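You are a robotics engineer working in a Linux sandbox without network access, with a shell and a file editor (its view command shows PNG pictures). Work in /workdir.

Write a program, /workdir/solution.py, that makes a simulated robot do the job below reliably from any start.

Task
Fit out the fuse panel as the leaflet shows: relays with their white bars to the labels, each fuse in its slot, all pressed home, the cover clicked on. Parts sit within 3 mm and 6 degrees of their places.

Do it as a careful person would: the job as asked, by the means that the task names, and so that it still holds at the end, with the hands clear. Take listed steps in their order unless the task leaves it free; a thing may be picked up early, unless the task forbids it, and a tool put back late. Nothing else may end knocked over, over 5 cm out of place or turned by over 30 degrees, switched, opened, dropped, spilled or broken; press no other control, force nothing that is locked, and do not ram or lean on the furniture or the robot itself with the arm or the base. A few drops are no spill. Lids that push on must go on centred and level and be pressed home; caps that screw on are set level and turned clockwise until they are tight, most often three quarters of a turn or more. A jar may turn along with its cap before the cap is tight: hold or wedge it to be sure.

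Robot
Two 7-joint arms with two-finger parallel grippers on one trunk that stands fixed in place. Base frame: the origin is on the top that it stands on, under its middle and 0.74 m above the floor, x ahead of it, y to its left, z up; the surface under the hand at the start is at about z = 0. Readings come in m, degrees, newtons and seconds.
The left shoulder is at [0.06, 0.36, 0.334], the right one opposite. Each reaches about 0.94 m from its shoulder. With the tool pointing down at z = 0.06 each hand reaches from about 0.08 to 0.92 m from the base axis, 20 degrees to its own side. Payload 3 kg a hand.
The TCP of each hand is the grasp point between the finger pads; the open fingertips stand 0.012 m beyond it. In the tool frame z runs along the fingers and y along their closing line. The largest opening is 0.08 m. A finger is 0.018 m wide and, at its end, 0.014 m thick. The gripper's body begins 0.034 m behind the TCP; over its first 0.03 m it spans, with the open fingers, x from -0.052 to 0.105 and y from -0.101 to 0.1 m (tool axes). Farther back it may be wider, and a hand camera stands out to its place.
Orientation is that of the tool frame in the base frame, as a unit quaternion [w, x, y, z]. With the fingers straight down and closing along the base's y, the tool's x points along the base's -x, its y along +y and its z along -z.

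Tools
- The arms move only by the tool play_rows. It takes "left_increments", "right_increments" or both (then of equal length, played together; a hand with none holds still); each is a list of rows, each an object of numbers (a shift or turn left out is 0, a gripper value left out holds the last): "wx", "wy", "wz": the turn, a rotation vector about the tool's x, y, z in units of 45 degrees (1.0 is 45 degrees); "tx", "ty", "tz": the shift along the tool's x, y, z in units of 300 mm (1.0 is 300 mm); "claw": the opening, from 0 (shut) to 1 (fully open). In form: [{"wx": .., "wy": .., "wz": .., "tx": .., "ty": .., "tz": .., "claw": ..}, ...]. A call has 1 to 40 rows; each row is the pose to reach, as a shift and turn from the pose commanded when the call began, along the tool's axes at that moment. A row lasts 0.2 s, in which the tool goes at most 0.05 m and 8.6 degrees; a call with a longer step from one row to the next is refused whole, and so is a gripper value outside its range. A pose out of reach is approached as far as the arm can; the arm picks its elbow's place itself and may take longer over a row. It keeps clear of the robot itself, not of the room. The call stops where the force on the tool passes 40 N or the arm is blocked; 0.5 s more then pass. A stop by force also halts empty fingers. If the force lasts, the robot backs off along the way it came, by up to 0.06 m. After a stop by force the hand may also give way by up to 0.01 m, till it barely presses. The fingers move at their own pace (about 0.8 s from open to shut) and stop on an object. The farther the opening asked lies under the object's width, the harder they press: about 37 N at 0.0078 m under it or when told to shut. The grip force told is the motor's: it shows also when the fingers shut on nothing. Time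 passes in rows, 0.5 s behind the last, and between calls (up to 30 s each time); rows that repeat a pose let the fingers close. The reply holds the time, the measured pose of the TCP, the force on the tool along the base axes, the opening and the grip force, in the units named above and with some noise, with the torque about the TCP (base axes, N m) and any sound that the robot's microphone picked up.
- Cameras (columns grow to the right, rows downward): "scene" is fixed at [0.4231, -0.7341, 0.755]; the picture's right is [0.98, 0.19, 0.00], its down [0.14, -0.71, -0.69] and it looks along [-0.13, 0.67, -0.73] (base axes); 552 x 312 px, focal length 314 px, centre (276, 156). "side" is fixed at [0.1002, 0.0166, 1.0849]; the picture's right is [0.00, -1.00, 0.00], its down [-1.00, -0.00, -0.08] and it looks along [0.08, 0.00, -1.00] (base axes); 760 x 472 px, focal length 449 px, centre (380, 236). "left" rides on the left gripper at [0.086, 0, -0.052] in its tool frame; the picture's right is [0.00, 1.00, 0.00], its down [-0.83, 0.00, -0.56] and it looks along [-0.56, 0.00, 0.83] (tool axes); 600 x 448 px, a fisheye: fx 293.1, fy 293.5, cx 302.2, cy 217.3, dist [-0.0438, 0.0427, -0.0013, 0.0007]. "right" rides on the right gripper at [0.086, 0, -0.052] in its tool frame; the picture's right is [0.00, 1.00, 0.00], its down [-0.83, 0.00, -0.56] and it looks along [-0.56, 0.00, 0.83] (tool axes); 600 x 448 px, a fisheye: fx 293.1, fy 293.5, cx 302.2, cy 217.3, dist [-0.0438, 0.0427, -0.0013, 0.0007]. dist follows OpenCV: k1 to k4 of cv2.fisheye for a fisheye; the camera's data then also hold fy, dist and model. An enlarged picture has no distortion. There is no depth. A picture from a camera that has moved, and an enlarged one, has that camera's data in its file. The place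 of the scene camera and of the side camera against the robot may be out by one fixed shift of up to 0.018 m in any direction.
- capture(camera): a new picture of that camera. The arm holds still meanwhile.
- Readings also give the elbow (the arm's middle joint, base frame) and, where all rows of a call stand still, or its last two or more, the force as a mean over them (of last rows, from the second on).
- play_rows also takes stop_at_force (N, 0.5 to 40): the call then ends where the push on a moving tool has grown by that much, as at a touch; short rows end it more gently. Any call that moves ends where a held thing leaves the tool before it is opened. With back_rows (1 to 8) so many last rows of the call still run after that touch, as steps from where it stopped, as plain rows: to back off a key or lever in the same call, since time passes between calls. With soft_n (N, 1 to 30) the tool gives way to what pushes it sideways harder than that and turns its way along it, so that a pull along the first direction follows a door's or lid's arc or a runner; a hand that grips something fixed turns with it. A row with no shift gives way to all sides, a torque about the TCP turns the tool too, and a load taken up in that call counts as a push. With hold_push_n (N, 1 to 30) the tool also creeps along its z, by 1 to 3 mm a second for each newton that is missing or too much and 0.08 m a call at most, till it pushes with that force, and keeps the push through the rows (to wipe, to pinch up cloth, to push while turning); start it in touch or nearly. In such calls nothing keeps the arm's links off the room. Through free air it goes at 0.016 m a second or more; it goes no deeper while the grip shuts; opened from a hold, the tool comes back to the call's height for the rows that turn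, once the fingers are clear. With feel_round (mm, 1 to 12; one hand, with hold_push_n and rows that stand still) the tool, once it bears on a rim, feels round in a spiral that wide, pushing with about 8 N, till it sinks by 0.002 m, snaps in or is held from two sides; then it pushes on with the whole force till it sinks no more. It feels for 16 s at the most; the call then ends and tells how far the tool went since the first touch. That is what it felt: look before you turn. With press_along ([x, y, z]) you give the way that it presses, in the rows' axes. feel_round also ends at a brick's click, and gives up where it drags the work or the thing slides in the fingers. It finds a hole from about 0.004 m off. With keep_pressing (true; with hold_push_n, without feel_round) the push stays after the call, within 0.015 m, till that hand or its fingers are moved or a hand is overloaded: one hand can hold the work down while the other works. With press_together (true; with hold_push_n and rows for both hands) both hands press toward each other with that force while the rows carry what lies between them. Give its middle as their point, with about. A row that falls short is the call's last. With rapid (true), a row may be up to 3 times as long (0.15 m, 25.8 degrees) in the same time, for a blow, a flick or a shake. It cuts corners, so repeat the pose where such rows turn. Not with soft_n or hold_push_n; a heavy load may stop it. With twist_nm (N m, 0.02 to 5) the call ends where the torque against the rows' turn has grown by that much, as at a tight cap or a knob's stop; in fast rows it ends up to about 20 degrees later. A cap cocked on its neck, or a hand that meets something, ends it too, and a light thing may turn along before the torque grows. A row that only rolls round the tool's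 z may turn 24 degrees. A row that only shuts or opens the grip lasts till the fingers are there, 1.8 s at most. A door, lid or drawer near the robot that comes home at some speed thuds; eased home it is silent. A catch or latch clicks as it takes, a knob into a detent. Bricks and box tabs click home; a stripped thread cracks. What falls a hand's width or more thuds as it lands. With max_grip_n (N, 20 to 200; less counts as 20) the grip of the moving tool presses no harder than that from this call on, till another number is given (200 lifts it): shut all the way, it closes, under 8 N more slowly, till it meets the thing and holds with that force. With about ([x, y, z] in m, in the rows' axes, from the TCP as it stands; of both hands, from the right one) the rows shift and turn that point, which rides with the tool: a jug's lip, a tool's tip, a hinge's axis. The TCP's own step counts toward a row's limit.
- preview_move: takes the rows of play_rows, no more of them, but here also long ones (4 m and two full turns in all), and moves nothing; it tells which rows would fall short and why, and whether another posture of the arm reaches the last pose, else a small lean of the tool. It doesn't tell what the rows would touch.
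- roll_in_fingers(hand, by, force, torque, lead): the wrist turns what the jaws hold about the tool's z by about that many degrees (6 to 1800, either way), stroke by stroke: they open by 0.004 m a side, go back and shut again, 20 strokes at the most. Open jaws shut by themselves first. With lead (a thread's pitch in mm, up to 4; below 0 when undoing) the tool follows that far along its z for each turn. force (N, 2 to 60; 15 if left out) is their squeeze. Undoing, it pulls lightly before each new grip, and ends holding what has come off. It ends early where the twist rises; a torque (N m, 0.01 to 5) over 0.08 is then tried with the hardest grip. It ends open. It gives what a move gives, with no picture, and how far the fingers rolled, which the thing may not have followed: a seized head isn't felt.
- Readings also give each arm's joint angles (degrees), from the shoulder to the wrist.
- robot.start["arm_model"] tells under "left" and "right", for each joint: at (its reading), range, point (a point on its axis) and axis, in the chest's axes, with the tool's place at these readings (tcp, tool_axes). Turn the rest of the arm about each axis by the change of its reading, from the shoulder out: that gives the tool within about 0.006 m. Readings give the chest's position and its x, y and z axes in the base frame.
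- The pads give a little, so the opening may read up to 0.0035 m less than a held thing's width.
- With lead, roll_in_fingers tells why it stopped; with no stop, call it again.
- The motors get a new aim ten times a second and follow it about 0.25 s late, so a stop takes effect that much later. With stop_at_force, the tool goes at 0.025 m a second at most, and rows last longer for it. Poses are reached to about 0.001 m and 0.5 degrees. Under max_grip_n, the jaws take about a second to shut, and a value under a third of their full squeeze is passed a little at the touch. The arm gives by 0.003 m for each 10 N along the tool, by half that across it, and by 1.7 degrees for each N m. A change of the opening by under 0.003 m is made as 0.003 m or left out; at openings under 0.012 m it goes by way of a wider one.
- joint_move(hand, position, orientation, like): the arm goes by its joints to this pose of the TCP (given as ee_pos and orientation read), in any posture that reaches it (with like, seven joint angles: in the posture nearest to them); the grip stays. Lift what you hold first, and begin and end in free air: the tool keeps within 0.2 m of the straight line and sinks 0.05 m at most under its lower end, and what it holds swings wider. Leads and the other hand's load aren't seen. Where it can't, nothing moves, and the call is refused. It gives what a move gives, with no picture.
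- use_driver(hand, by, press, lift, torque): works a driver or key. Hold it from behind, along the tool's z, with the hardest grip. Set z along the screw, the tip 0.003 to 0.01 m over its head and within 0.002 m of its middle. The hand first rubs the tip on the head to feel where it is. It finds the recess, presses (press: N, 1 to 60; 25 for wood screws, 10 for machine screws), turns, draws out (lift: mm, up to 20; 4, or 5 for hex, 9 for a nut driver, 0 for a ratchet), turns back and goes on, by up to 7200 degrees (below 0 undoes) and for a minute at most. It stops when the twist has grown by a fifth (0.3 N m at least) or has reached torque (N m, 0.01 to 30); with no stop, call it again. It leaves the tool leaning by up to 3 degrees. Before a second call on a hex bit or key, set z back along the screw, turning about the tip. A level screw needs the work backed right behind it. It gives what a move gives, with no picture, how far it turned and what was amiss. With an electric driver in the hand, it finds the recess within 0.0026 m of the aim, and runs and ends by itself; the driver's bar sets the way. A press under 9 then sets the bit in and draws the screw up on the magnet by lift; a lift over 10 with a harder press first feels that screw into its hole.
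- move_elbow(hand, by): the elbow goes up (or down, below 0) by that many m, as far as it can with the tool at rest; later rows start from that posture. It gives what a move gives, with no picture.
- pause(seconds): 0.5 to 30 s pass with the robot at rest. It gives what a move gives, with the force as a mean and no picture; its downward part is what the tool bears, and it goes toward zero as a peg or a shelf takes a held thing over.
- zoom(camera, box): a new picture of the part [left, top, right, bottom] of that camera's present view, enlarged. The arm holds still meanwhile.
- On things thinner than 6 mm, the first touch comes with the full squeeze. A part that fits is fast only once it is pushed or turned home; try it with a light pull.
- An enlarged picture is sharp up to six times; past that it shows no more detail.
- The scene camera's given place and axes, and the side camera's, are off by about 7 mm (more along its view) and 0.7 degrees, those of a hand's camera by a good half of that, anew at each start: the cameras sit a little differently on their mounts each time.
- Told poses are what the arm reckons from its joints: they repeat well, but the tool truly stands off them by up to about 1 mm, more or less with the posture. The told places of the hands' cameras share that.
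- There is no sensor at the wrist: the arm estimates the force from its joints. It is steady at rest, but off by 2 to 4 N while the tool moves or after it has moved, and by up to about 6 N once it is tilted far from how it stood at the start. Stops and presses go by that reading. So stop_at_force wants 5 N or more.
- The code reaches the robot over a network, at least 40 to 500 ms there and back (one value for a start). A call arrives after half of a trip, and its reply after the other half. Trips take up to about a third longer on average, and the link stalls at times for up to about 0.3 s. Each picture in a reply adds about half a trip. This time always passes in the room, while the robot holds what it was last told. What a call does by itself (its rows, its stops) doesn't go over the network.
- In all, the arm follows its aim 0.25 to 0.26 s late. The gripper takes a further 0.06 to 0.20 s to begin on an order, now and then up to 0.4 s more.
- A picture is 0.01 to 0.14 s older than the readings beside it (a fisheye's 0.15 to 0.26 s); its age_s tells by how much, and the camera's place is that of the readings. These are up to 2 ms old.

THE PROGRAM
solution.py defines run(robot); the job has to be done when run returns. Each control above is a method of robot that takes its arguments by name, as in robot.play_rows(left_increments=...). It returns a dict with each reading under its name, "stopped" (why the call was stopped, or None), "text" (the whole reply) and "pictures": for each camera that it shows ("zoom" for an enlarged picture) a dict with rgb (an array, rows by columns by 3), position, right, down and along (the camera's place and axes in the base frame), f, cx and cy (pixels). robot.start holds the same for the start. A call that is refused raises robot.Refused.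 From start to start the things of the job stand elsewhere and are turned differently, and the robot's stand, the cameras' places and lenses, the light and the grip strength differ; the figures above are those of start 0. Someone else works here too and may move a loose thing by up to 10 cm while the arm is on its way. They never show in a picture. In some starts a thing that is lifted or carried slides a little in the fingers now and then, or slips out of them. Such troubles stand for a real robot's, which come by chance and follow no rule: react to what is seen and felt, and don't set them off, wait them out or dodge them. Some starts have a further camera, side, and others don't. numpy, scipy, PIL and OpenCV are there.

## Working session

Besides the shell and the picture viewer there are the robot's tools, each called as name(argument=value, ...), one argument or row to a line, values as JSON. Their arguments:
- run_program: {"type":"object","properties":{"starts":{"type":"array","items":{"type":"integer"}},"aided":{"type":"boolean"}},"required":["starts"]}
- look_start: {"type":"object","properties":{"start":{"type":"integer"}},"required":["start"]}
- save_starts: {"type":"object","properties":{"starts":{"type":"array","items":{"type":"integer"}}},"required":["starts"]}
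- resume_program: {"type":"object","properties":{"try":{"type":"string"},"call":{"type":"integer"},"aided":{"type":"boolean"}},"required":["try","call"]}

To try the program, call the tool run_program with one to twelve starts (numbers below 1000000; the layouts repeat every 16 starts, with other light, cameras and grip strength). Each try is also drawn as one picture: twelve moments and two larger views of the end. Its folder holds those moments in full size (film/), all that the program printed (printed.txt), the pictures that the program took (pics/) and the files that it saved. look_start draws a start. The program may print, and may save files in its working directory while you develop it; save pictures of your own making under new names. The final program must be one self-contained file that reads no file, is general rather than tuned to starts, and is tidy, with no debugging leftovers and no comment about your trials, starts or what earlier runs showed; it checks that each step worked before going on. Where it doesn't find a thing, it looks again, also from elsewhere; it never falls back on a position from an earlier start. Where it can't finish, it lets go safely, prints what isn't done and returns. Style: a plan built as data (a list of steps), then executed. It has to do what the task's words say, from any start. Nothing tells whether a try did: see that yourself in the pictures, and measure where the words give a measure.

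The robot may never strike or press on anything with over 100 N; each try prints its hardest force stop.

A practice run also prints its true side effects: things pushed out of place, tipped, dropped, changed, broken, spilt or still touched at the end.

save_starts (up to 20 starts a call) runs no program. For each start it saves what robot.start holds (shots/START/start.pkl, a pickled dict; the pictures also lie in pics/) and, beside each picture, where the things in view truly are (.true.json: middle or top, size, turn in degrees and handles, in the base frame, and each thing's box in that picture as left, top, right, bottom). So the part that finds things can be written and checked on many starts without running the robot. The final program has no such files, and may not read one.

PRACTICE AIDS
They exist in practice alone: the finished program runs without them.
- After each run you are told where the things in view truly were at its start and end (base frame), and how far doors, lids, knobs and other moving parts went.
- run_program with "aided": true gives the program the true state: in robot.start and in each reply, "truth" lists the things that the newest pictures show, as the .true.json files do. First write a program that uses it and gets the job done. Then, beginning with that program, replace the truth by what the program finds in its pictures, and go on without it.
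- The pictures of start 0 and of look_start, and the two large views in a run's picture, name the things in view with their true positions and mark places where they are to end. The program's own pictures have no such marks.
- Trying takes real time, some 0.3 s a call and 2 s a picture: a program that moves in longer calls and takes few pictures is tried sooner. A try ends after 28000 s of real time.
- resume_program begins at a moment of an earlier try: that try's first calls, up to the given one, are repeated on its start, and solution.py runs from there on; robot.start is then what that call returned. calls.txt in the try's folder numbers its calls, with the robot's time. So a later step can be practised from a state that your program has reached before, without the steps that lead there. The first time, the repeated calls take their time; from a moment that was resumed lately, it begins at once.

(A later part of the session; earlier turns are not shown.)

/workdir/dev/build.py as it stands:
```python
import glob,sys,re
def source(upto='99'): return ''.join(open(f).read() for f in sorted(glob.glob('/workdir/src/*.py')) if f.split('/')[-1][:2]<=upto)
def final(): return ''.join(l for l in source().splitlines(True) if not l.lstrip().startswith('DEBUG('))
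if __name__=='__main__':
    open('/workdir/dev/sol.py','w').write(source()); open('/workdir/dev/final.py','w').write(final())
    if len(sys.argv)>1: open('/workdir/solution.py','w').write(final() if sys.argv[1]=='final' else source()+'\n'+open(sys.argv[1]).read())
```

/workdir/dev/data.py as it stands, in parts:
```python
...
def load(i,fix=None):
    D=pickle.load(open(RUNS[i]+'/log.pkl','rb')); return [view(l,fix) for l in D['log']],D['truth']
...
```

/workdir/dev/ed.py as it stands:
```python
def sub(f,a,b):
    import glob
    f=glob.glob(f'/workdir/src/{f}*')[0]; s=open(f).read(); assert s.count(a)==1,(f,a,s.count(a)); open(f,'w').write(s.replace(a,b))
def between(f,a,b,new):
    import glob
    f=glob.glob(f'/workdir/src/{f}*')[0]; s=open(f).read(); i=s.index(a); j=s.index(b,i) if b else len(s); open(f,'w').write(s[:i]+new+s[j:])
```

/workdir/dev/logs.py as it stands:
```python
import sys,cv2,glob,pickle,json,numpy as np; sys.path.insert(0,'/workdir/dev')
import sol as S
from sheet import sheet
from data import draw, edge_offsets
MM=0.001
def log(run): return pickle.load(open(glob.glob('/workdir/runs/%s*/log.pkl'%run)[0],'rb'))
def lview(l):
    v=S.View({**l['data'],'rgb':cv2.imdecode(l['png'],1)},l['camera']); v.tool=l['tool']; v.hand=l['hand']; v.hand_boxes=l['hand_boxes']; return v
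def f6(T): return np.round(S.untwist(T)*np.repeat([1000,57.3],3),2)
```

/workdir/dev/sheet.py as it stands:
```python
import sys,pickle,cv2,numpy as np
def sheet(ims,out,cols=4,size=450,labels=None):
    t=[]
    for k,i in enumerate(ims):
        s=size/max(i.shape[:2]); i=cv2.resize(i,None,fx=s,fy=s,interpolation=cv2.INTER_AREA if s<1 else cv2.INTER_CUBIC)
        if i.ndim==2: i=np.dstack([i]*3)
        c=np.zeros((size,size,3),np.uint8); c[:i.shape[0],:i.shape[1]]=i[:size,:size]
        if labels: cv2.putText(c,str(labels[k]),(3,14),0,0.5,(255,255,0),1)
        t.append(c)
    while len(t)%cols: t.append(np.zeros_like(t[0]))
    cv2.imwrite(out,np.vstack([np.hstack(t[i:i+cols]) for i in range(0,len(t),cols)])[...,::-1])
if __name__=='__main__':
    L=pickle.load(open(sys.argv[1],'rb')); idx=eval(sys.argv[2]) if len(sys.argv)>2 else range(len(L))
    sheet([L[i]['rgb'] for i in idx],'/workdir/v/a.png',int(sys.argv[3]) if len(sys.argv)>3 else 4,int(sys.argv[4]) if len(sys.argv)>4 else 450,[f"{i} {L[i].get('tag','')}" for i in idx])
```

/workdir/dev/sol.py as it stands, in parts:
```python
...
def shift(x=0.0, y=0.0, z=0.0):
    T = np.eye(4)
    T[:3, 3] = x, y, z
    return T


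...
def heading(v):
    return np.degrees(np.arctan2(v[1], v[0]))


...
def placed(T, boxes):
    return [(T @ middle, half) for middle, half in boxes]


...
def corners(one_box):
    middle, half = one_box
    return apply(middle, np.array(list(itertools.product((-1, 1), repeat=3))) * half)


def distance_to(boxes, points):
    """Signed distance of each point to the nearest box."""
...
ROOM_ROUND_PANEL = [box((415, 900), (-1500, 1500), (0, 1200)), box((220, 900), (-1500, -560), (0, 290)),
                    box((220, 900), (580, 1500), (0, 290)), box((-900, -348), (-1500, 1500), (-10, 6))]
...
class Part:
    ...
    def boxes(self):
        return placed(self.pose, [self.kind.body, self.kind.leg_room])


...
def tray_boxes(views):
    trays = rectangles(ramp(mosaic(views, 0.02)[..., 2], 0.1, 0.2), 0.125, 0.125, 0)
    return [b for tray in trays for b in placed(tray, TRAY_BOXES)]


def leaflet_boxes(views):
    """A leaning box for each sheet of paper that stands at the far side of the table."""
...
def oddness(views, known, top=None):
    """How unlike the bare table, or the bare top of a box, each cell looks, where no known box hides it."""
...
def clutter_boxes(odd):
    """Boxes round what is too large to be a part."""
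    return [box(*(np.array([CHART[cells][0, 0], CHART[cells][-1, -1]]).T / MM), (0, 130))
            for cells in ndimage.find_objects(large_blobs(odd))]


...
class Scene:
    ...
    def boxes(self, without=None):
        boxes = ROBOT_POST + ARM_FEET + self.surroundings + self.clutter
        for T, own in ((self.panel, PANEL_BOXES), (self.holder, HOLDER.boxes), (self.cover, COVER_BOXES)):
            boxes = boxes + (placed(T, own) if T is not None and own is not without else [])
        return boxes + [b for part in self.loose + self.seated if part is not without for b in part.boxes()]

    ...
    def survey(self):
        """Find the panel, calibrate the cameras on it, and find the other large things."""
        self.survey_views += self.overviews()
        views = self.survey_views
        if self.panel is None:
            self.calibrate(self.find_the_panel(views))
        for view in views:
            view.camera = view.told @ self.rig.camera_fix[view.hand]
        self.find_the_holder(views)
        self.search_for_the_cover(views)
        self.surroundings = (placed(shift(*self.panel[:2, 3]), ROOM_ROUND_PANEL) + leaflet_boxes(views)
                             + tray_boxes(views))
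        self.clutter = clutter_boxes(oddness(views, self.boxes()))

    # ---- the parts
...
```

```bash
cd /workdir/dev; python3 - <<'E'
from logs import *
L=log('040_start314'); ov=[lview(l) for l in L[:4]]
for b in S.leaflet_boxes(ov):
    print(np.round(S.corners(b),3).tolist())
for k in (64,135,147):
    l=L[k]; print(l['pose'][:3,3].round(3), [round(float(S.distance_to([b],l['pose'][:3,3])),4) for b in l['blockers'] if b[1].max()>0.15])
    print([np.round(S.corners(b),3).tolist() for b in l['blockers'] if 0.15<b[1].max()<0.3])
v=lview(L[69]); 
import json
t=json.load(open(glob.glob('/workdir/shots/10/pics/*scene*.true.json')[0]))
for o in (t if isinstance(t,list) else t.get('things',t)):
    if 'leaflet' in str(o): print(o)
E
```

```text
[[0.478, 0.334, -0.009], [0.621, 0.331, 0.272], [0.488, 0.786, -0.009], [0.63, 0.783, 0.272], [0.585, 0.332, -0.063], [0.728, 0.329, 0.217], [0.594, 0.784, -0.063], [0.737, 0.781, 0.217]]
[[0.488, -0.408, -0.009], [0.63, -0.423, 0.272], [0.532, 0.029, -0.009], [0.674, 0.015, 0.272], [0.594, -0.419, -0.063], [0.737, -0.433, 0.217], [0.639, 0.019, -0.063], [0.781, 0.004, 0.217]]
[0.535 0.008 0.022] [0.0068]
[[[0.489, -0.405, -0.009], [0.631, -0.418, 0.271], [0.529, 0.034, -0.009], [0.671, 0.021, 0.271], [0.595, -0.415, -0.063], [0.737, -0.428, 0.217], [0.635, 0.024, -0.063], [0.777, 0.011, 0.217]]]
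[0.534 0.008 0.022] [0.0072]
[[[0.489, -0.405, -0.009], [0.631, -0.418, 0.271], [0.529, 0.034, -0.009], [0.671, 0.021, 0.271], [0.595, -0.415, -0.063], [0.737, -0.428, 0.217], [0.635, 0.024, -0.063], [0.777, 0.011, 0.217]]]
[ 0.508 -0.358  0.016] [-0.0018]
[[[0.489, -0.405, -0.009], [0.631, -0.418, 0.271], [0.529, 0.034, -0.009], [0.671, 0.021, 0.271], [0.595, -0.415, -0.063], [0.737, -0.428, 0.217], [0.635, 0.024, -0.063], [0.777, 0.011, 0.217]]]
{'name': 'fuse panel leaflet', 'centre': [0.605, -0.194, 0.133], 'size': [0.42, 0.193, 0.265], 'yaw': -96.0, 'tilt': 0, 'foot_top_z': [0.0, 0.265], 'box': [167, 42, 264, 155]}
```

```bash
cd /workdir/dev; python3 - <<'E'
from logs import *
import os
for d in sorted(glob.glob('/workdir/runs/040_start*')):
    k=int(d.split('start')[-1]); L=log(d.split('/')[-1]); ov=[lview(l) for l in L[:4] if l['tag']=='overview']
    t=[o for f in glob.glob('/workdir/shots/%d/pics/*.true.json'%(k%16)) for o in json.load(open(f)) if 'tray' in o['name']]
    print(k,[(b[0][:3,3].round(3).tolist(),round(S.heading(b[0][:3,0]))) for b in S.tray_boxes(ov)], t and (t[0]['name'],t[0]['centre'],t[0]['size'],t[0]['yaw']))
E
```

```text
Traceback (most recent call last):
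  File "<stdin>", line 5, in <module>
TypeError: string indices must be integers, not 'str'
```

```bash
cd /workdir/dev; python3 - <<'E'
from logs import *
import os
def things(f):
    t=json.load(open(f)); return t if isinstance(t,list) else t['things']
for d in sorted(glob.glob('/workdir/runs/040_start*')):
    k=int(d.split('start')[-1]); L=log(d.split('/')[-1]); ov=[lview(l) for l in L[:4] if l['tag']=='overview']
    t=[o for f in glob.glob('/workdir/shots/%d/pics/*.true.json'%(k%16)) for o in things(f) if 'tray' in o['name']]
    print(k,[(b[0][:3,3].round(3).tolist(),round(S.heading(b[0][:3,0]))) for b in S.tray_boxes(ov)], t and (t[0]['name'],t[0]['centre'],t[0]['size'],t[0]['yaw']))
E
```

```text
288 [([0.317, 0.477, 0.019], -90)] ('green scrap tray', [0.32, 0.475, 0.018], [0.13, 0.12, 0.035], -90.0)
289 [([0.317, 0.485, 0.019], -90)] ('green scrap tray', [0.32, 0.475, 0.018], [0.13, 0.12, 0.035], -90.0)
290 [([0.321, 0.377, 0.019], -90)] []
291 [([0.321, 0.265, 0.019], -90)] ('green scrap tray', [0.32, 0.275, 0.018], [0.13, 0.12, 0.035], -90.0)
292 [([0.321, 0.373, 0.019], -90)] []
293 [([0.321, 0.429, 0.019], -90)] []
294 [([0.325, 0.277, 0.019], -90)] []
295 [([0.317, 0.377, 0.019], -90)] []
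296 [([0.321, 0.581, 0.019], -90)] ('green scrap tray', [0.32, 0.575, 0.018], [0.13, 0.12, 0.035], -90.0)
297 [([0.317, 0.381, 0.019], -90)] []
298 [([0.273, 0.265, 0.019], -90)] []
314 [([0.273, 0.273, 0.019], -90)] []
```

```bash
cd /workdir/dev; python3 - <<'E'
from ed import *
sub('50',"""        self.surroundings = (placed(shift(*self.panel[:2, 3]), ROOM_ROUND_PANEL) + leaflet_boxes(views)
                             + tray_boxes(views))
        self.clutter = clutter_boxes(oddness(views, self.boxes()))
""","""        self.surroundings = placed(shift(*self.panel[:2, 3]), ROOM_ROUND_PANEL) + leaflet_boxes(views)
        self.clutter = tray_boxes(views)
        self.clutter += clutter_boxes(oddness(views, self.boxes()))
""")
E
cd ..; python3 dev/build.py && cd dev && python3 lint.py && OMP_NUM_THREADS=1 timeout 500 python3 fake.py "[10,12]" | cut -c1-400; cd ..; python3 dev/build.py dev/dbg.py; cp -r src src_041; cat dev/dbg.py
```

```text
unused def run
unused def __str__
write-only set() 2226 lines
10 RbrorL1.4 brorR1.0 grerR0.4 RblufL0.2 RDRAgL3.6(5cm,vs5.9) RgrerL1.4 grerR0.8 grefR2.2 PINCH[-1.  0. -0.] blufR1.3 PINCH[-1.  0. -0.] RyelfL0.8 yelfR1.2 PINCH[-1.  0. -0.] orafR1.3 PINCH[-1.  0.  0.] redfR1.7 yelfR0.3 RgrefR0.2 grefR0.6 blufR0.9 coveR1.4@45 | calls 500 jm 198 short 0 89s
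12 RgrefL4.2 coveR0.9@30 RDRAyR6.1(14cm,vs99.0) RbrorR0.2 brorL2.2 grerR1.0 grerR0.4 grefL1.3 blufL1.1 RyelfL1.0 yelfL1.5 orafR1.9 redfR0.9 RyelfR2.1 yelfR0.9 grefR0.4 blufL1.4 coveR2.6@45 | calls 441 jm 138 short 0 122s
import pickle as _pickle, time as _time, traceback as _tb, re as _re
_LOG=[]; _JOB=[None]; _T0=_time.time(); _OUT=open('log.txt','w'); _CALLS=[]; _SNAP=[]; _LIMIT=7000
class _Late(BaseException): pass
def _fmt(x):
    if isinstance(x,np.ndarray):
        if x.shape==(6,): return '['+' '.join('%.2f'%v for v in x*np.repeat([1000,57.3],3))+']'
        if x.ndim==1: return '['+' '.join('%.2f'%v for v in (x*1000 if np.abs(x).max()<0.03 else x))+']'
    if isinstance(x,(tuple,list)): return '('+', '.join(_fmt(v) for v in x)+')'
    if isinstance(x,(float,np.floating)): return '%.4g'%x
    return str(x)
def DEBUG(tag,view,info,thing=None,pose=None,blockers=()):
    if tag=='step': _JOB[0]=thing
    J=_JOB[0]; t=J.rig.read.get('t',0) if J else 0
    _OUT.write('%6.1f c%d %s%s %s\n'%(t,len(_CALLS),'#%d '%len(_LOG) if view is not None else '',tag,_fmt(info))); _OUT.flush()
    if tag in('trouble','step'):
        sc=J.scene; P=lambda ps:[(p.kind.name,p.colour,p.pose,dict(p.setbacks),p.home) for p in ps]
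        _SNAP.append(dict(info=info,call=len(_CALLS),read={k:v for k,v in J.rig.read.items() if k!='pictures'},aim=dict(J.rig.aim),fix=dict(J.rig.camera_fix),panel=sc.panel,holder=sc.holder,cover=sc.cover,
            lost_at=sc.lost_at,unreached=dict((h,list(v)) for h,v in J.rig.unreached.items()),surroundings=sc.surroundings,clutter=sc.clutter,loose=P(sc.loose),seated=P(sc.seated),hold=J.hold and (J.hold.hand,J.hold.part and P([J.hold.part])[0],J.hold.pose,J.hold.way)))
    if view is not None:
        shape=getattr(thing,'shape',thing); im=view.rgb.copy()
        if shape is not None:
            for p in shape.outline(view,pose,blockers)[1]: cv2.circle(im,(int(round(p[0]*16)),int(round(p[1]*16))),20,(0,255,0),-1,cv2.LINE_AA,4)
        cv2.imwrite('d%03d_%s.jpg'%(len(_LOG),tag),im[...,::-1],[cv2.IMWRITE_JPEG_QUALITY,80])
        data={k:v for k,v in view.data.items() if k!='rgb'}
        _LOG.append(dict(tag=tag,data=data,png=cv2.imencode('.jpg',view.rgb,[cv2.IMWRITE_JPEG_QUALITY,97,cv2.IMWRITE_JPEG_SAMPLING_FACTOR,cv2.IMWRITE_JPEG_SAMPLING_FACTOR_444])[1],camera=view.camera,tool=view.tool,hand=view.hand,hand_boxes=view.hand_boxes,kind=getattr(thing,'name',None),pose=pose,blockers=list(blockers),info=_fmt(info)))
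_call=Rig.call
def _logged(self,name,**a):
    if _time.time()-_T0>_LIMIT: raise _Late
    try: r=_call(self,name,**a)
    except Trouble as e: DEBUG('refused',None,str(e)[:300]); raise
    _CALLS.append((name,{k:v for k,v in a.items() if not k.endswith('increments')},r['text']))
    for line in r['text'].split('\n'):
        if line.startswith('heard') or 'short' in line or line.startswith('stopped') and 'as was asked' not in line: DEBUG('  '+name,None,line[:220])
    if name=='joint_move':
        d=np.abs(np.array(r[a['hand']+'_joint angles'])-a['like']).max()
        if d>12: DEBUG('  posture',None,(a['hand'],np.round(a['like']).tolist(),r[a['hand']+'_joint angles']))
    return r
Rig.call=_logged
_ov=Scene.overviews
def _overviews(self):
    vs=_ov(self)
    for v in vs: DEBUG('overview',v,v.hand)
    return vs
Scene.overviews=_overviews
_run=run
def run(robot):
    try: _run(robot)
    except _Late: print('LATE')
    except Exception: _tb.print_exc(file=__import__('sys').stdout)
    finally:
        _pickle.dump(_LOG,open('log.pkl','wb')); _pickle.dump((_CALLS,_SNAP),open('calls.pkl','wb')); print('real',round(_time.time()-_T0))
```

run_program(
  starts=[299,300,301,302,303,304,305,306,307,308,309,310],
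)

```text
start 299: the program ran to its end; ended at 1126 s after 626 calls; force stops 0; side effects: none; picture: runs/041_start299/film.png
truly, at the start (base frame, m): blue fuse middle [0.182, -0.245, 0.004], turned 150.0 degrees; green fuse middle [0.448, -0.175, 0.004], turned -77.0 degrees; yellow fuse middle [0.226, 0.129, 0.004], turned 111.0 degrees; red fuse middle [0.196, -0.135, 0.004], turned -7.0 degrees; orange fuse middle [0.498, -0.075, 0.004], turned -159.0 degrees; yellow fuse middle [0.3, 0.148, 0.004], turned -48.0 degrees; blue fuse middle [0.058, -0.116, 0.004], turned 169.0 degrees; green fuse middle [0.387, 0.114, 0.004], turned 136.0 degrees; grey relay middle [0.165, 0.123, 0.014], turned 157.0 degrees; grey relay middle [0.2, 0.063, 0.014], turned 53.0 degrees; brown relay middle [0.49, -0.249, 0.014], turned -134.0 degrees; clear fuse panel cover middle [0.347, -0.486, 0.03], turned -17.0 degrees; fuse panel leaflet middle [0.651, -0.177, 0.133], turned -95.0 degrees; wooden fuse holder middle [0.335, -0.02, 0.009], turned -90.0 degrees
truly, at the end (base frame, m): blue fuse middle [0.288, -0.327, 0.039], turned -90.0 degrees; green fuse middle [0.288, -0.212, 0.038], turned -90.0 degrees; yellow fuse middle [0.288, -0.304, 0.039], turned -90.0 degrees; red fuse middle [0.288, -0.258, 0.039], turned -90.0 degrees; orange fuse middle [0.288, -0.282, 0.038], turned -90.0 degrees; yellow fuse middle [0.288, -0.235, 0.039], turned -90.0 degrees; blue fuse middle [0.288, -0.189, 0.038], turned -90.0 degrees; green fuse middle [0.288, -0.351, 0.039], turned -90.0 degrees; grey relay middle [0.342, -0.21, 0.042], turned -90.0 degrees; grey relay middle [0.341, -0.27, 0.042], turned -90.0 degrees; brown relay middle [0.341,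 -0.33, 0.042], turned -90.0 degrees; clear fuse panel cover middle [0.31, -0.27, 0.055], turned 90.0 degrees; yellow foam sleeve middle [0.275, 0.805, 0.026], turned -90.0 degrees; new paper filter middle [0.285, 0.7, 0.028], turned -90.0 degrees
fit the grey relay: the grey relay is not in the right hand
The panel is fitted out and closed.
real 2033

start 300: the program ran to its end; ended at 1822 s after 902 calls; force stops 0; side effects: none; picture: runs/041_start300/film.png
truly, at the start (base frame, m): blue fuse middle [0.284, 0.042, 0.004], turned -5.0 degrees; green fuse middle [0.181, -0.311, 0.004], turned -119.0 degrees; yellow fuse middle [0.45, 0.018, 0.004], turned 138.0 degrees; red fuse middle [0.349, 0.053, 0.004], turned -85.0 degrees; orange fuse middle [0.203, -0.025, 0.004], turned 164.0 degrees; yellow fuse middle [0.183, -0.404, 0.004], turned -30.0 degrees; blue fuse middle [0.195, -0.222, 0.004], turned 12.0 degrees; green fuse middle [0.373, -0.548, 0.004], turned -23.0 degrees; grey relay middle [0.472, -0.264, 0.014], turned -121.0 degrees; grey relay middle [0.482, -0.122, 0.014], turned 168.0 degrees; brown relay middle [0.471, -0.348, 0.014], turned -114.0 degrees; clear fuse panel cover middle [0.142, -0.559, 0.03], turned 151.0 degrees; fuse panel leaflet middle [0.649, -0.295, 0.133], turned -85.0 degrees; wooden fuse holder middle [0.335, -0.12, 0.009], turned -90.0 degrees; green scrap tray middle [0.32, 0.175, 0.018], turned -90.0 degrees; dirty paper filter middle [0.415, 0.31, 0.028], turned -90.0 degrees
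truly, at the end (base frame, m): blue fuse middle [0.288, -0.427, 0.038], turned -90.0 degrees; green fuse middle [0.288, -0.312, 0.038], turned -90.0 degrees; yellow fuse middle [0.288, -0.405, 0.038], turned -90.0 degrees; red fuse middle [0.288, -0.358, 0.038], turned -90.0 degrees; orange fuse middle [0.288, -0.381, 0.039], turned -90.0 degrees; yellow fuse middle [0.288, -0.335, 0.038], turned -90.0 degrees; blue fuse middle [0.288, -0.289, 0.039], turned -90.0 degrees; green fuse middle [0.288, -0.45, 0.039], turned -90.0 degrees; grey relay middle [0.341, -0.37, 0.042], turned -90.0 degrees; grey relay middle [0.341, -0.311, 0.042], turned -90.0 degrees; brown relay middle [0.341, -0.43, 0.042], turned -90.0 degrees; clear fuse panel cover middle [0.31, -0.37, 0.055], turned 90.0 degrees; yellow foam sleeve middle [0.275, 0.705, 0.026], turned -90.0 degrees
fit the brown relay: no way for the right arm
fit the brown relay: no way for the right arm
fit the brown relay: no way for the right arm
fit the brown relay: no way for the right arm
fit the brown relay: the yellow fuse isn't seen where it was left
fit the brown relay: no way for the left arm
fit the brown relay: the brown relay is not in the right hand
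fit the yellow fuse: the yellow fuse isn't where it was
fit the green fuse: the green fuse is not in the right hand
put the cover on: the cover is not in the right hand
The panel is fitted out and closed.
real 2932

start 301: the program ran to its end; ended at 1654 s after 709 calls; force stops 0; side effects: none; picture: runs/041_start301/film.png
truly, at the start (base frame, m): blue fuse middle [0.246, -0.032, 0.004], turned -178.0 degrees; green fuse middle [0.485, 0.2, 0.004], turned 17.0 degrees; yellow fuse middle [0.116, 0.193, 0.004], turned -163.0 degrees; red fuse middle [0.468, -0.024, 0.004], turned -51.0 degrees; orange fuse middle [0.189, 0.062, 0.004], turned -86.0 degrees; yellow fuse middle [0.117, 0.025, 0.004], turned -36.0 degrees; blue fuse middle [0.175, 0.129, 0.004], turned 76.0 degrees; green fuse middle [0.44, -0.09, 0.004], turned 95.0 degrees; grey relay middle [0.154, -0.172, 0.014], turned 163.0 degrees; grey relay middle [0.473, 0.052, 0.014], turned 98.0 degrees; brown relay middle [0.171, -0.082, 0.014], turned -106.0 degrees; clear fuse panel cover middle [0.307, -0.454, 0.03], turned 133.0 degrees; fuse panel leaflet middle [0.607, -0.051, 0.133], turned -91.0 degrees; wooden fuse holder middle [0.335, 0.08, 0.009], turned -90.0 degrees; green scrap tray middle [0.32, 0.375, 0.018], turned -90.0 degrees; dirty paper filter middle [0.415, 0.51, 0.028], turned -90.0 degrees
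truly, at the end (base frame, m): blue fuse middle [0.288, -0.09, 0.038], turned 90.0 degrees; green fuse middle [0.288, -0.113, 0.039], turned -90.0 degrees; yellow fuse middle [0.288, -0.136, 0.038], turned -90.0 degrees; red fuse middle [0.288, -0.159, 0.038], turned -90.0 degrees; orange fuse middle [0.288, -0.182, 0.038], turned -90.0 degrees; yellow fuse middle [0.288, -0.205, 0.039], turned -90.0 degrees; blue fuse middle [0.288, -0.228, 0.039], turned -90.0 degrees; green fuse middle [0.288, -0.251, 0.038], turned -90.0 degrees; grey relay middle [0.341, -0.17, 0.042], turned -90.0 degrees; grey relay middle [0.341, -0.11, 0.042], turned -90.0 degrees; brown relay middle [0.34, -0.23, 0.042], turned -90.0 degrees; clear fuse panel cover middle [0.31, -0.17, 0.055], turned -90.0 degrees; new paper filter middle [0.285, 0.8, 0.028], turned -90.0 degrees
fit the brown relay: the brown relay is not in the left hand
fit the green fuse: the green fuse is not in the right hand
fit the blue fuse: the blue fuse is not in the right hand
The panel is fitted out and closed.
real 2541

start 302: the program ran to its end; ended at 1261 s after 618 calls; force stops 0; side effects: none; picture: runs/041_start302/film.png
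truly, at the start (base frame, m): blue fuse middle [0.462, -0.179, 0.004], turned 176.0 degrees; green fuse middle [0.119, -0.092, 0.004], turned 133.0 degrees; yellow fuse middle [0.193, 0.141, 0.004], turned -38.0 degrees; red fuse middle [0.476, 0.051, 0.004], turned -54.0 degrees; orange fuse middle [0.408, 0.199, 0.004], turned -129.0 degrees; yellow fuse middle [0.188, -0.008, 0.004], turned -157.0 degrees; blue fuse middle [0.462, -0.079, 0.004], turned -174.0 degrees; green fuse middle [0.189, -0.234, 0.004], turned 19.0 degrees; grey relay middle [0.457, -0.019, 0.014], turned 77.0 degrees; grey relay middle [0.113, 0.191, 0.014], turned 2.0 degrees; brown relay middle [0.325, 0.255, 0.014], turned -153.0 degrees; clear fuse panel cover middle [0.405, -0.478, 0.03], turned -178.0 degrees; fuse panel leaflet middle [0.619, -0.177, 0.133], turned -91.0 degrees; wooden fuse holder middle [0.335, 0.08, 0.009], turned -90.0 degrees; green scrap tray middle [0.32, 0.375, 0.018], turned -90.0 degrees; dirty paper filter middle [0.415, 0.51, 0.028], turned -90.0 degrees
truly, at the end (base frame, m): blue fuse middle [0.288, -0.089, 0.038], turned -90.0 degrees; green fuse middle [0.288, -0.112, 0.038], turned -90.0 degrees; yellow fuse middle [0.288, -0.204, 0.039], turned -90.0 degrees; red fuse middle [0.288, -0.158, 0.038], turned -90.0 degrees; orange fuse middle [0.288, -0.182, 0.038], turned -90.0 degrees; yellow fuse middle [0.288, -0.135, 0.038], turned 90.0 degrees; blue fuse middle [0.288, -0.228, 0.039], turned -90.0 degrees; green fuse middle [0.288, -0.25, 0.038], turned 90.0 degrees; grey relay middle [0.341, -0.17, 0.042], turned -90.0 degrees; grey relay middle [0.341, -0.11, 0.042], turned -90.0 degrees; brown relay middle [0.341, -0.23, 0.042],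 turned -90.0 degrees; clear fuse panel cover middle [0.31, -0.17, 0.055], turned -90.0 degrees; new paper filter middle [0.285, 0.8, 0.028], turned -90.0 degrees
fit the orange fuse: the orange fuse is not in the left hand
fit the yellow fuse: the yellow fuse is not in the right hand
The panel is fitted out and closed.
real 2137

start 303: the program ran to its end; ended at 1415 s after 647 calls; force stops 0; side effects: none; picture: runs/041_start303/film.png
truly, at the start (base frame, m): blue fuse middle [0.53, 0.099, 0.004], turned -84.0 degrees; green fuse middle [0.401, -0.185, 0.004], turned 156.0 degrees; yellow fuse middle [0.196, 0.189, 0.004], turned 42.0 degrees; red fuse middle [0.204, -0.283, 0.004], turned 124.0 degrees; orange fuse middle [0.475, 0.157, 0.004], turned -3.0 degrees; yellow fuse middle [0.215, -0.099, 0.004], turned -61.0 degrees; blue fuse middle [0.435, -0.114, 0.004], turned 176.0 degrees; green fuse middle [0.319, -0.335, 0.004], turned 46.0 degrees; grey relay middle [0.384, -0.042, 0.014], turned -75.0 degrees; grey relay middle [0.2, -0.006, 0.014], turned 113.0 degrees; brown relay middle [0.405, 0.191, 0.014], turned 174.0 degrees; clear fuse panel cover middle [0.218, -0.533, 0.03], turned 22.0 degrees; fuse panel leaflet middle [0.664, -0.139, 0.133], turned -91.0 degrees
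truly, at the end (base frame, m): blue fuse middle [0.288, -0.089, 0.038], turned -90.0 degrees; green fuse middle [0.288, -0.112, 0.039], turned -90.0 degrees; yellow fuse middle [0.288, -0.204, 0.038], turned -90.0 degrees; red fuse middle [0.288, -0.158, 0.039], turned -90.0 degrees; orange fuse middle [0.288, -0.182, 0.039], turned -90.0 degrees; yellow fuse middle [0.288, -0.135, 0.038], turned -90.0 degrees; blue fuse middle [0.288, -0.227, 0.039], turned -90.0 degrees; green fuse middle [0.288, -0.251, 0.039], turned -90.0 degrees; grey relay middle [0.341, -0.17, 0.042], turned -90.0 degrees; grey relay middle [0.341, -0.11, 0.042], turned -90.0 degrees; brown relay middle [0.341, -0.23, 0.042], turned -90.0 degrees; clear fuse panel cover middle [0.31, -0.17, 0.055], turned 90.0 degrees; new paper filter middle [0.285, 0.8, 0.028], turned -90.0 degrees
The panel is fitted out and closed.
real 2414

start 304: the program ran to its end; ended at 1498 s after 682 calls; force stops 0; side effects: none; picture: runs/041_start304/film.png
truly, at the start (base frame, m): blue fuse middle [0.168, -0.083, 0.004], turned 174.0 degrees; green fuse middle [0.199, 0.115, 0.004], turned 119.0 degrees; yellow fuse middle [0.499, 0.202, 0.004], turned -14.0 degrees; red fuse middle [0.158, 0.213, 0.004], turned -62.0 degrees; orange fuse middle [0.458, -0.006, 0.004], turned 40.0 degrees; yellow fuse middle [0.451, 0.263, 0.004], turned -114.0 degrees; blue fuse middle [0.495, 0.139, 0.004], turned 134.0 degrees; green fuse middle [0.4, 0.056, 0.004], turned 0.0 degrees; grey relay middle [0.285, 0.352, 0.014], turned -101.0 degrees; grey relay middle [0.208, -0.145, 0.014], turned 11.0 degrees; brown relay middle [0.212, 0.049, 0.014], turned -169.0 degrees; clear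 fuse panel cover middle [0.287, -0.35, 0.03], turned 120.0 degrees; fuse panel leaflet middle [0.646, 0.052, 0.133], turned -94.0 degrees; wooden fuse holder middle [0.335, 0.18, 0.009], turned -90.0 degrees; green scrap tray middle [0.32, 0.475, 0.018], turned -90.0 degrees
truly, at the end (base frame, m): blue fuse middle [0.288, 0.01, 0.038], turned -90.0 degrees; green fuse middle [0.288, -0.151, 0.039], turned -90.0 degrees; yellow fuse middle [0.288, -0.105, 0.038], turned -90.0 degrees; red fuse middle [0.288, -0.059, 0.039], turned -90.0 degrees; orange fuse middle [0.288, -0.082, 0.038], turned -90.0 degrees; yellow fuse middle [0.288, -0.036, 0.038], turned -90.0 degrees; blue fuse middle [0.288, -0.128, 0.038], turned -90.0 degrees; green fuse middle [0.288, -0.013, 0.038], turned 90.0 degrees; grey relay middle [0.341, -0.01, 0.042], turned -90.0 degrees; grey relay middle [0.341, -0.07, 0.042], turned -90.0 degrees; brown relay middle [0.341, -0.13, 0.042], turned -90.0 degrees; clear fuse panel cover middle [0.31, -0.07, 0.055], turned 90.0 degrees; red filter cover middle [0.28, 0.62, 0.052], turned -90.0 degrees; blue-band camshaft middle [0.276, -0.858, 0.031], turned -90.0 degrees; red-band camshaft middle [0.204, -0.858, 0.031], turned -90.0 degrees
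fit the brown relay: the brown relay is not in the right hand
fit the green fuse: the green fuse is not in the left hand
The panel is fitted out and closed.
real 2377

start 305: the program ran to its end; ended at 1436 s after 634 calls; force stops 0; side effects: none; picture: runs/041_start305/film.png
truly, at the start (base frame, m): blue fuse middle [0.479, 0.039, 0.004], turned -153.0 degrees; green fuse middle [0.301, 0.327, 0.004], turned 46.0 degrees; yellow fuse middle [0.385, 0.071, 0.004], turned -151.0 degrees; red fuse middle [0.402, 0.341, 0.004], turned -168.0 degrees; orange fuse middle [0.05, 0.192, 0.004], turned -7.0 degrees; yellow fuse middle [0.503, 0.148, 0.004], turned 20.0 degrees; blue fuse middle [0.402, 0.018, 0.004], turned 101.0 degrees; green fuse middle [0.498, 0.278, 0.004], turned 19.0 degrees; grey relay middle [0.429, -0.035, 0.014], turned 173.0 degrees; grey relay middle [0.423, -0.196, 0.014], turned -70.0 degrees; brown relay middle [0.097, 0.026, 0.014], turned 13.0 degrees; clear fuse panel cover middle [0.238, -0.318, 0.03], turned -52.0 degrees; fuse panel leaflet middle [0.644, 0.056, 0.133], turned -90.0 degrees; wooden fuse holder middle [0.335, 0.18, 0.009], turned -90.0 degrees; green scrap tray middle [0.32, 0.475, 0.018], turned -90.0 degrees
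truly, at the end (base frame, m): blue fuse middle [0.288, -0.127, 0.038], turned -90.0 degrees; green fuse middle [0.288, -0.15, 0.038], turned -90.0 degrees; yellow fuse middle [0.288, -0.035, 0.038], turned -90.0 degrees; red fuse middle [0.288, -0.058, 0.038], turned -90.0 degrees; orange fuse middle [0.288, -0.081, 0.038], turned -90.0 degrees; yellow fuse middle [0.288, -0.104, 0.039], turned -90.0 degrees; blue fuse middle [0.288, 0.01, 0.038], turned -90.0 degrees; green fuse middle [0.288, -0.012, 0.038], turned -90.0 degrees; grey relay middle [0.341, -0.01, 0.042], turned -90.0 degrees; grey relay middle [0.341, -0.07, 0.042], turned -90.0 degrees; brown relay middle [0.341, -0.13, 0.042], turned -90.0 degrees; clear fuse panel cover middle [0.31, -0.07, 0.055], turned 90.0 degrees; red filter cover middle [0.28, 0.62, 0.052], turned -90.0 degrees; blue-band camshaft middle [0.276, -0.858, 0.031], turned -90.0 degrees; red-band camshaft middle [0.204, -0.858, 0.031], turned -90.0 degrees
The panel is fitted out and closed.
real 2425

start 306: the program ran to its end; ended at 1149 s after 620 calls; force stops 0; side effects: none; picture: runs/041_start306/film.png
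truly, at the start (base frame, m): blue fuse middle [0.342, 0.209, 0.004], turned -171.0 degrees; green fuse middle [0.148, -0.139, 0.004], turned -132.0 degrees; yellow fuse middle [0.331, -0.03, 0.004], turned 105.0 degrees; red fuse middle [0.514, -0.077, 0.004], turned -14.0 degrees; orange fuse middle [0.189, -0.275, 0.004], turned 33.0 degrees; yellow fuse middle [0.393, -0.056, 0.004], turned -162.0 degrees; blue fuse middle [0.474, -0.174, 0.004], turned 48.0 degrees; green fuse middle [0.131, 0.004, 0.004], turned 150.0 degrees; grey relay middle [0.155, -0.206, 0.014], turned -82.0 degrees; grey relay middle [0.489, 0.113, 0.014], turned -151.0 degrees; brown relay middle [0.511, 0.235, 0.014], turned 136.0 degrees; clear fuse panel cover middle [0.295, -0.557, 0.03], turned 36.0 degrees; fuse panel leaflet middle [0.66, -0.116, 0.133], turned -93.0 degrees; wooden fuse holder middle [0.335, 0.08, 0.009], turned -90.0 degrees; green scrap tray middle [0.32, 0.375, 0.018], turned -90.0 degrees; dirty paper filter middle [0.415, 0.51, 0.028], turned -90.0 degrees
truly, at the end (base frame, m): blue fuse middle [0.288, -0.09, 0.038], turned -90.0 degrees; green fuse middle [0.288, -0.25, 0.039], turned -90.0 degrees; yellow fuse middle [0.288, -0.135, 0.039], turned -90.0 degrees; red fuse middle [0.288, -0.158, 0.039], turned -90.0 degrees; orange fuse middle [0.288, -0.182, 0.038], turned -90.0 degrees; yellow fuse middle [0.288, -0.205, 0.038], turned -90.0 degrees; blue fuse middle [0.288, -0.228, 0.038], turned -90.0 degrees; green fuse middle [0.288, -0.113, 0.038], turned -90.0 degrees; grey relay middle [0.341, -0.11, 0.042], turned -90.0 degrees; grey relay middle [0.341, -0.17, 0.042], turned -90.0 degrees; brown relay middle [0.341, -0.23, 0.042],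 turned -90.0 degrees; clear fuse panel cover middle [0.31, -0.17, 0.055], turned 90.0 degrees; new paper filter middle [0.285, 0.8, 0.028], turned -90.0 degrees
The panel is fitted out and closed.
real 1920

start 307: the program ran to its end; ended at 1172 s after 537 calls; force stops 0; side effects: none; picture: runs/041_start307/film.png
truly, at the start (base frame, m): blue fuse middle [0.191, -0.047, 0.004], turned -92.0 degrees; green fuse middle [0.44, -0.263, 0.004], turned 15.0 degrees; yellow fuse middle [0.486, -0.047, 0.004], turned -7.0 degrees; red fuse middle [0.307, 0.138, 0.004], turned -100.0 degrees; orange fuse middle [0.5, 0.031, 0.004], turned -179.0 degrees; yellow fuse middle [0.518, -0.156, 0.004], turned -168.0 degrees; blue fuse middle [0.199, -0.139, 0.004], turned 152.0 degrees; green fuse middle [0.452, -0.152, 0.004], turned -160.0 degrees; grey relay middle [0.135, 0.101, 0.014], turned 39.0 degrees; grey relay middle [0.489, 0.103, 0.014], turned 85.0 degrees; brown relay middle [0.44, -0.207, 0.014], turned 162.0 degrees; clear fuse panel cover middle [0.35, -0.561, 0.03], turned 118.0 degrees; fuse panel leaflet middle [0.658, -0.268, 0.133], turned -89.0 degrees; dirty paper filter middle [0.415, 0.41, 0.028], turned -90.0 degrees; air cleaner leaflet middle [0.624, 0.56, 0.133], turned -90.0 degrees; green scrap tray middle [0.32, 0.275, 0.018], turned -90.0 degrees
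truly, at the end (base frame, m): blue fuse middle [0.288, -0.189, 0.038], turned -90.0 degrees; green fuse middle [0.288, -0.35, 0.038], turned -90.0 degrees; yellow fuse middle [0.288, -0.236, 0.039], turned -90.0 degrees; red fuse middle [0.288, -0.258, 0.039], turned -90.0 degrees; orange fuse middle [0.288, -0.282, 0.038], turned -90.0 degrees; yellow fuse middle [0.288, -0.304, 0.039], turned -90.0 degrees; blue fuse middle [0.288, -0.327, 0.038], turned -90.0 degrees; green fuse middle [0.288, -0.212, 0.039], turned -90.0 degrees; grey relay middle [0.341, -0.27, 0.043], turned -90.0 degrees; grey relay middle [0.341, -0.21, 0.042], turned -90.0 degrees; brown relay middle [0.341, -0.33, 0.042], turned -90.0 degrees; clear fuse panel cover middle [0.31, -0.27, 0.055], turned -90.0 degrees; yellow foam sleeve middle [0.275, 0.805, 0.026], turned -90.0 degrees; new paper filter middle [0.285, 0.7, 0.028], turned -90.0 degrees
The panel is fitted out and closed.
real 1913

start 308: the program ran to its end; ended at 1386 s after 624 calls; force stops 0; side effects: none; picture: runs/041_start308/film.png
truly, at the start (base frame, m): blue fuse middle [0.254, 0.208, 0.004], turned -148.0 degrees; green fuse middle [0.514, 0.164, 0.004], turned -112.0 degrees; yellow fuse middle [0.407, 0.203, 0.004], turned -2.0 degrees; red fuse middle [0.143, -0.078, 0.004], turned 41.0 degrees; orange fuse middle [0.327, 0.228, 0.004], turned -27.0 degrees; yellow fuse middle [0.079, -0.093, 0.004], turned -111.0 degrees; blue fuse middle [0.127, 0.065, 0.004], turned 33.0 degrees; green fuse middle [0.511, -0.041, 0.004], turned -82.0 degrees; grey relay middle [0.178, -0.235, 0.014], turned -24.0 degrees; grey relay middle [0.423, -0.039, 0.014], turned -77.0 degrees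; brown relay middle [0.464, -0.115, 0.014], turned 5.0 degrees; clear fuse panel cover middle [0.351, -0.53, 0.03], turned -140.0 degrees; fuse panel leaflet middle [0.649, -0.167, 0.133], turned -92.0 degrees; wooden fuse holder middle [0.335, 0.08, 0.009], turned -90.0 degrees; green scrap tray middle [0.32, 0.375, 0.018], turned -90.0 degrees; dirty paper filter middle [0.415, 0.51, 0.028], turned -90.0 degrees
truly, at the end (base frame, m): blue fuse middle [0.288, -0.089, 0.038], turned -90.0 degrees; green fuse middle [0.288, -0.25, 0.039], turned -90.0 degrees; yellow fuse middle [0.288, -0.204, 0.038], turned -90.0 degrees; red fuse middle [0.288, -0.158, 0.038], turned -90.0 degrees; orange fuse middle [0.288, -0.181, 0.039], turned -90.0 degrees; yellow fuse middle [0.288, -0.136, 0.039], turned 90.0 degrees; blue fuse middle [0.288, -0.227, 0.038], turned -90.0 degrees; green fuse middle [0.288, -0.112, 0.038], turned -90.0 degrees; grey relay middle [0.341, -0.11, 0.042], turned -90.0 degrees; grey relay middle [0.341, -0.17, 0.042], turned -90.0 degrees; brown relay middle [0.341, -0.23, 0.043], turned -90.0 degrees; clear fuse panel cover middle [0.31, -0.17, 0.055], turned -90.0 degrees; new paper filter middle [0.285, 0.8, 0.028], turned -90.0 degrees
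fit the brown relay: the grey relay isn't seen where it was left
fit the yellow fuse: the yellow fuse is not in the left hand
The panel is fitted out and closed.
real 2275

start 309: the program ran to its end; ended at 1455 s after 633 calls; force stops 0; side effects: none; picture: runs/041_start309/film.png
truly, at the start (base frame, m): blue fuse middle [0.353, 0.003, 0.004], turned -88.0 degrees; green fuse middle [0.089, 0.101, 0.004], turned -24.0 degrees; yellow fuse middle [0.213, 0.253, 0.004], turned -179.0 degrees; red fuse middle [0.397, -0.086, 0.004], turned -102.0 degrees; orange fuse middle [0.49, -0.129, 0.004], turned 6.0 degrees; yellow fuse middle [0.165, -0.151, 0.004], turned 168.0 degrees; blue fuse middle [0.49, 0.048, 0.004], turned 104.0 degrees; green fuse middle [0.488, 0.123, 0.004], turned -101.0 degrees; grey relay middle [0.402, -0.015, 0.014], turned -88.0 degrees; grey relay middle [0.177, -0.094, 0.014], turned -8.0 degrees; brown relay middle [0.173, -0.004, 0.014], turned 118.0 degrees; clear fuse panel cover middle [0.279, -0.354, 0.03], turned 2.0 degrees; fuse panel leaflet middle [0.652, -0.152, 0.133], turned -82.0 degrees; wooden fuse holder middle [0.335, 0.13, 0.009], turned -90.0 degrees
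truly, at the end (base frame, m): blue fuse middle [0.288, -0.177, 0.038], turned -90.0 degrees; green fuse middle [0.288, -0.062, 0.038], turned -90.0 degrees; yellow fuse middle [0.288, -0.154, 0.038], turned -90.0 degrees; red fuse middle [0.288, -0.108, 0.038], turned -90.0 degrees; orange fuse middle [0.288, -0.131, 0.039], turned -90.0 degrees; yellow fuse middle [0.288, -0.086, 0.038], turned 90.0 degrees; blue fuse middle [0.288, -0.039, 0.039], turned -90.0 degrees; green fuse middle [0.288, -0.2, 0.039], turned -90.0 degrees; grey relay middle [0.341, -0.06, 0.042], turned -90.0 degrees; grey relay middle [0.341, -0.12, 0.042], turned -90.0 degrees; brown relay middle [0.341, -0.18, 0.042], turned -90.0 degrees; clear fuse panel cover middle [0.31, -0.12, 0.055], turned 90.0 degrees; red filter cover middle [0.28, 0.57, 0.052], turned -90.0 degrees; new paper filter middle [0.285, 0.85, 0.028], turned -90.0 degrees
The panel is fitted out and closed.
real 2331

start 310: the program ran to its end; ended at 1325 s after 687 calls; force stops 0; side effects: none; picture: runs/041_start310/film.png
truly, at the start (base frame, m): blue fuse middle [0.107, -0.176, 0.004], turned -17.0 degrees; green fuse middle [0.165, -0.226, 0.004], turned -152.0 degrees; yellow fuse middle [0.399, -0.142, 0.004], turned -153.0 degrees; red fuse middle [0.488, -0.138, 0.004], turned -173.0 degrees; orange fuse middle [0.479, 0.108, 0.004], turned -160.0 degrees; yellow fuse middle [0.22, 0.162, 0.004], turned 127.0 degrees; blue fuse middle [0.314, 0.134, 0.004], turned -131.0 degrees; green fuse middle [0.505, -0.285, 0.004], turned 77.0 degrees; grey relay middle [0.421, -0.203, 0.014], turned -162.0 degrees; grey relay middle [0.484, -0.22, 0.014], turned -86.0 degrees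; brown relay middle [0.484, -0.006, 0.014], turned -78.0 degrees; clear fuse panel cover middle [0.391, -0.583, 0.03], turned -144.0 degrees; fuse panel leaflet middle [0.649, -0.191, 0.133], turned -89.0 degrees; wooden fuse holder middle [0.335, -0.02, 0.009], turned -90.0 degrees
truly, at the end (base frame, m): blue fuse middle [0.288, -0.189, 0.038], turned -90.0 degrees; green fuse middle [0.288, -0.212, 0.038], turned -90.0 degrees; yellow fuse middle [0.288, -0.235, 0.038], turned -90.0 degrees; red fuse middle [0.288, -0.258, 0.039], turned -90.0 degrees; orange fuse middle [0.288, -0.282, 0.038], turned -90.0 degrees; yellow fuse middle [0.288, -0.304, 0.038], turned -90.0 degrees; blue fuse middle [0.288, -0.327, 0.039], turned -90.0 degrees; green fuse middle [0.288, -0.35, 0.038], turned -90.0 degrees; grey relay middle [0.341, -0.27, 0.042], turned -90.0 degrees; grey relay middle [0.341, -0.21, 0.042], turned -90.0 degrees; brown relay middle [0.341, -0.33, 0.042], turned -90.0 degrees; clear fuse panel cover middle [0.31, -0.27, 0.055], turned -90.0 degrees; yellow foam sleeve middle [0.275, 0.805, 0.026], turned -90.0 degrees; new paper filter middle [0.285, 0.7, 0.028], turned -90.0 degrees
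fit the grey relay: the grey relay is not in the right hand
The panel is fitted out and closed.
real 2185
```

```bash
cd /workdir; ls runs | tail -13 | tr '\n' ' '; echo; diff -r src src_041 && echo same; grep -E 'trouble|restage|direct|step|felt|drag|heard: thud|stopped' runs/041_start300/log.txt | cut -c1-170 | head -90
```

```text
040_start314 041_start299 041_start300 041_start301 041_start302 041_start303 041_start304 041_start305 041_start306 041_start307 041_start308 041_start309 041_start310 
same
   0.0 c0 step draw the hands back
   4.7 c4 step find the things
 138.9 c56 step fit the brown relay
 138.9 c56 direct (the cov er, right, 1.025, 30, inf)
 199.6 c72 restage (the DRA yellow fuse, right, 5.985, [0.07 -0.12 0.00], None, 0)
 254.7 c86 trouble fit the brown relay: no way for the right arm
 254.7 c86 restage (the DRA yellow fuse, right, 8.384, [0.03 -0.04 0.00], None, 0.08)
 326.1 c104 trouble fit the brown relay: no way for the right arm
 326.1 c104 restage (the DRA yellow fuse, right, 8.771, [0.07 -0.12 0.00], None, 0)
 393.0 c120 trouble fit the brown relay: no way for the right arm
 393.0 c120 restage (the DRA yellow fuse, right, 11.23, [0.03 -0.04 0.00], None, 0.08)
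 470.4 c143 trouble fit the brown relay: no way for the right arm
 470.4 c143 restage (the DRA yellow fuse, right, 12.46, [-0.05 -0.08 0.00], None, 0.08)
 519.9 c160 felt ([0.00 1.50 0.30], -0.004298, 0.0003024)
 522.0 c162 trouble fit the brown relay: the yellow fuse isn't seen where it was left
 522.0 c164 restage (the green fuse, left, 4.036, 2.306)
 575.5 c177 trouble fit the brown relay: no way for the left arm
 575.5 c177 restage (the DRA green fuse, left, 4.798, [-0.07 0.12 0.00], 5.924, 0.08)
 617.2 c184 felt ([-2.70 1.00 4.20], 0.0004321, 0.004945)
 619.0 c185 drag ([-2.30 1.50 6.30], 3.21e-05)
 627.1 c186 drag ([-0.40 0.40 5.60], [-0.07 0.12 -0.00])
 629.3 c188 restage (the brown relay, right, 0.1965, 0.02696)
 649.1 c195   play_rows stopped in row 5 (right hand): the held thing left the tool; the commanded pose is now the measured one
 649.1 c195 trouble fit the brown relay: the brown relay is not in the right hand
 651.5 c198 restage (the brown relay, right, 0.1664, 0.02695)
 692.2 c213 direct (the brown relay, left, 2.228, 0.1103)
 770.6 c252 step fit the grey relay
 770.6 c252 direct (the grey relay, right, 0.9501, 0.02695)
 835.1 c289 step fit the grey relay
 835.1 c289 direct (the grey relay, right, 0.359, 0.02695)
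 924.9 c335 step fit the green fuse
 924.9 c335 restage (the green fuse, right, 0.2471, 0.02697)
 963.7 c355 direct (the green fuse, left, 1.766, 0.1103)
1039.0 c399 step fit the blue fuse
1039.0 c399 direct (the blue fuse, left, 1.095, 0.1016)
1101.4 c438 step fit the yellow fuse
1101.4 c438 direct (the yellow fuse, left, 1.403, 0.1108)
1161.0 c476 step fit the orange fuse
1161.0 c476 direct (the orange fuse, right, 2.151, 0.02756)
1241.0 c518 step fit the red fuse
1241.0 c518 direct (the red fuse, right, 0.9663, 0.1103)
1326.7 c562 step fit the yellow fuse
1326.7 c562 restage (the DRA yellow fuse, right, 5.359, [0.04 -0.04 0.00], None, 0)
1375.3 c572 felt ([-0.50 -1.40 0.40], 0.0008241, 0.005398)
1377.1 c573 drag ([-0.90 0.70 9.50], 0.0008241)
1380.7 c574 drag ([-1.30 2.70 9.40], [0.03 -0.04 0.00])
1382.8 c576 restage (the yellow fuse, right, 2.818, 0.327)
1394.2 c582 trouble fit the yellow fuse: the yellow fuse isn't where it was
1411.3 c589 restage (the yellow fuse, right, 3.029, 0.327)
1476.3 c610 direct (the yellow fuse, right, 0.6507, 0.02695)
1542.8 c648 step fit the green fuse
1542.8 c648 restage (the green fuse, left, 0.2952, 0.02695)
1570.5 c663 direct (the green fuse, right, 1.065, 0.02695)
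1601.2 c676   joint_move heard: thud
1601.2 c676   joint_move stopped (right hand): the held thing left the tool; the commanded pose is now the measured one
1601.2 c676 trouble fit the green fuse: the green fuse is not in the right hand
1605.8 c679 direct (the green fuse, right, 0.6866, 0.02695)
1684.9 c722 step fit the blue fuse
1684.9 c722 direct (the blue fuse, left, 1.368, 0.02695)
1754.0 c763 step put the cover on
1754.0 c763 direct (the cov er, right, 2.501, 45, 1.198)
1773.2 c772   joint_move heard: thud
1773.2 c772   joint_move stopped (right hand): the held thing left the tool; the commanded pose is now the measured one
1773.2 c772 trouble put the cover on: the cover is not in the right hand
1775.3 c774 direct (the cov er, right, 2.04, 45, 0.9451)
1816.5 c797 step clear the hands
```

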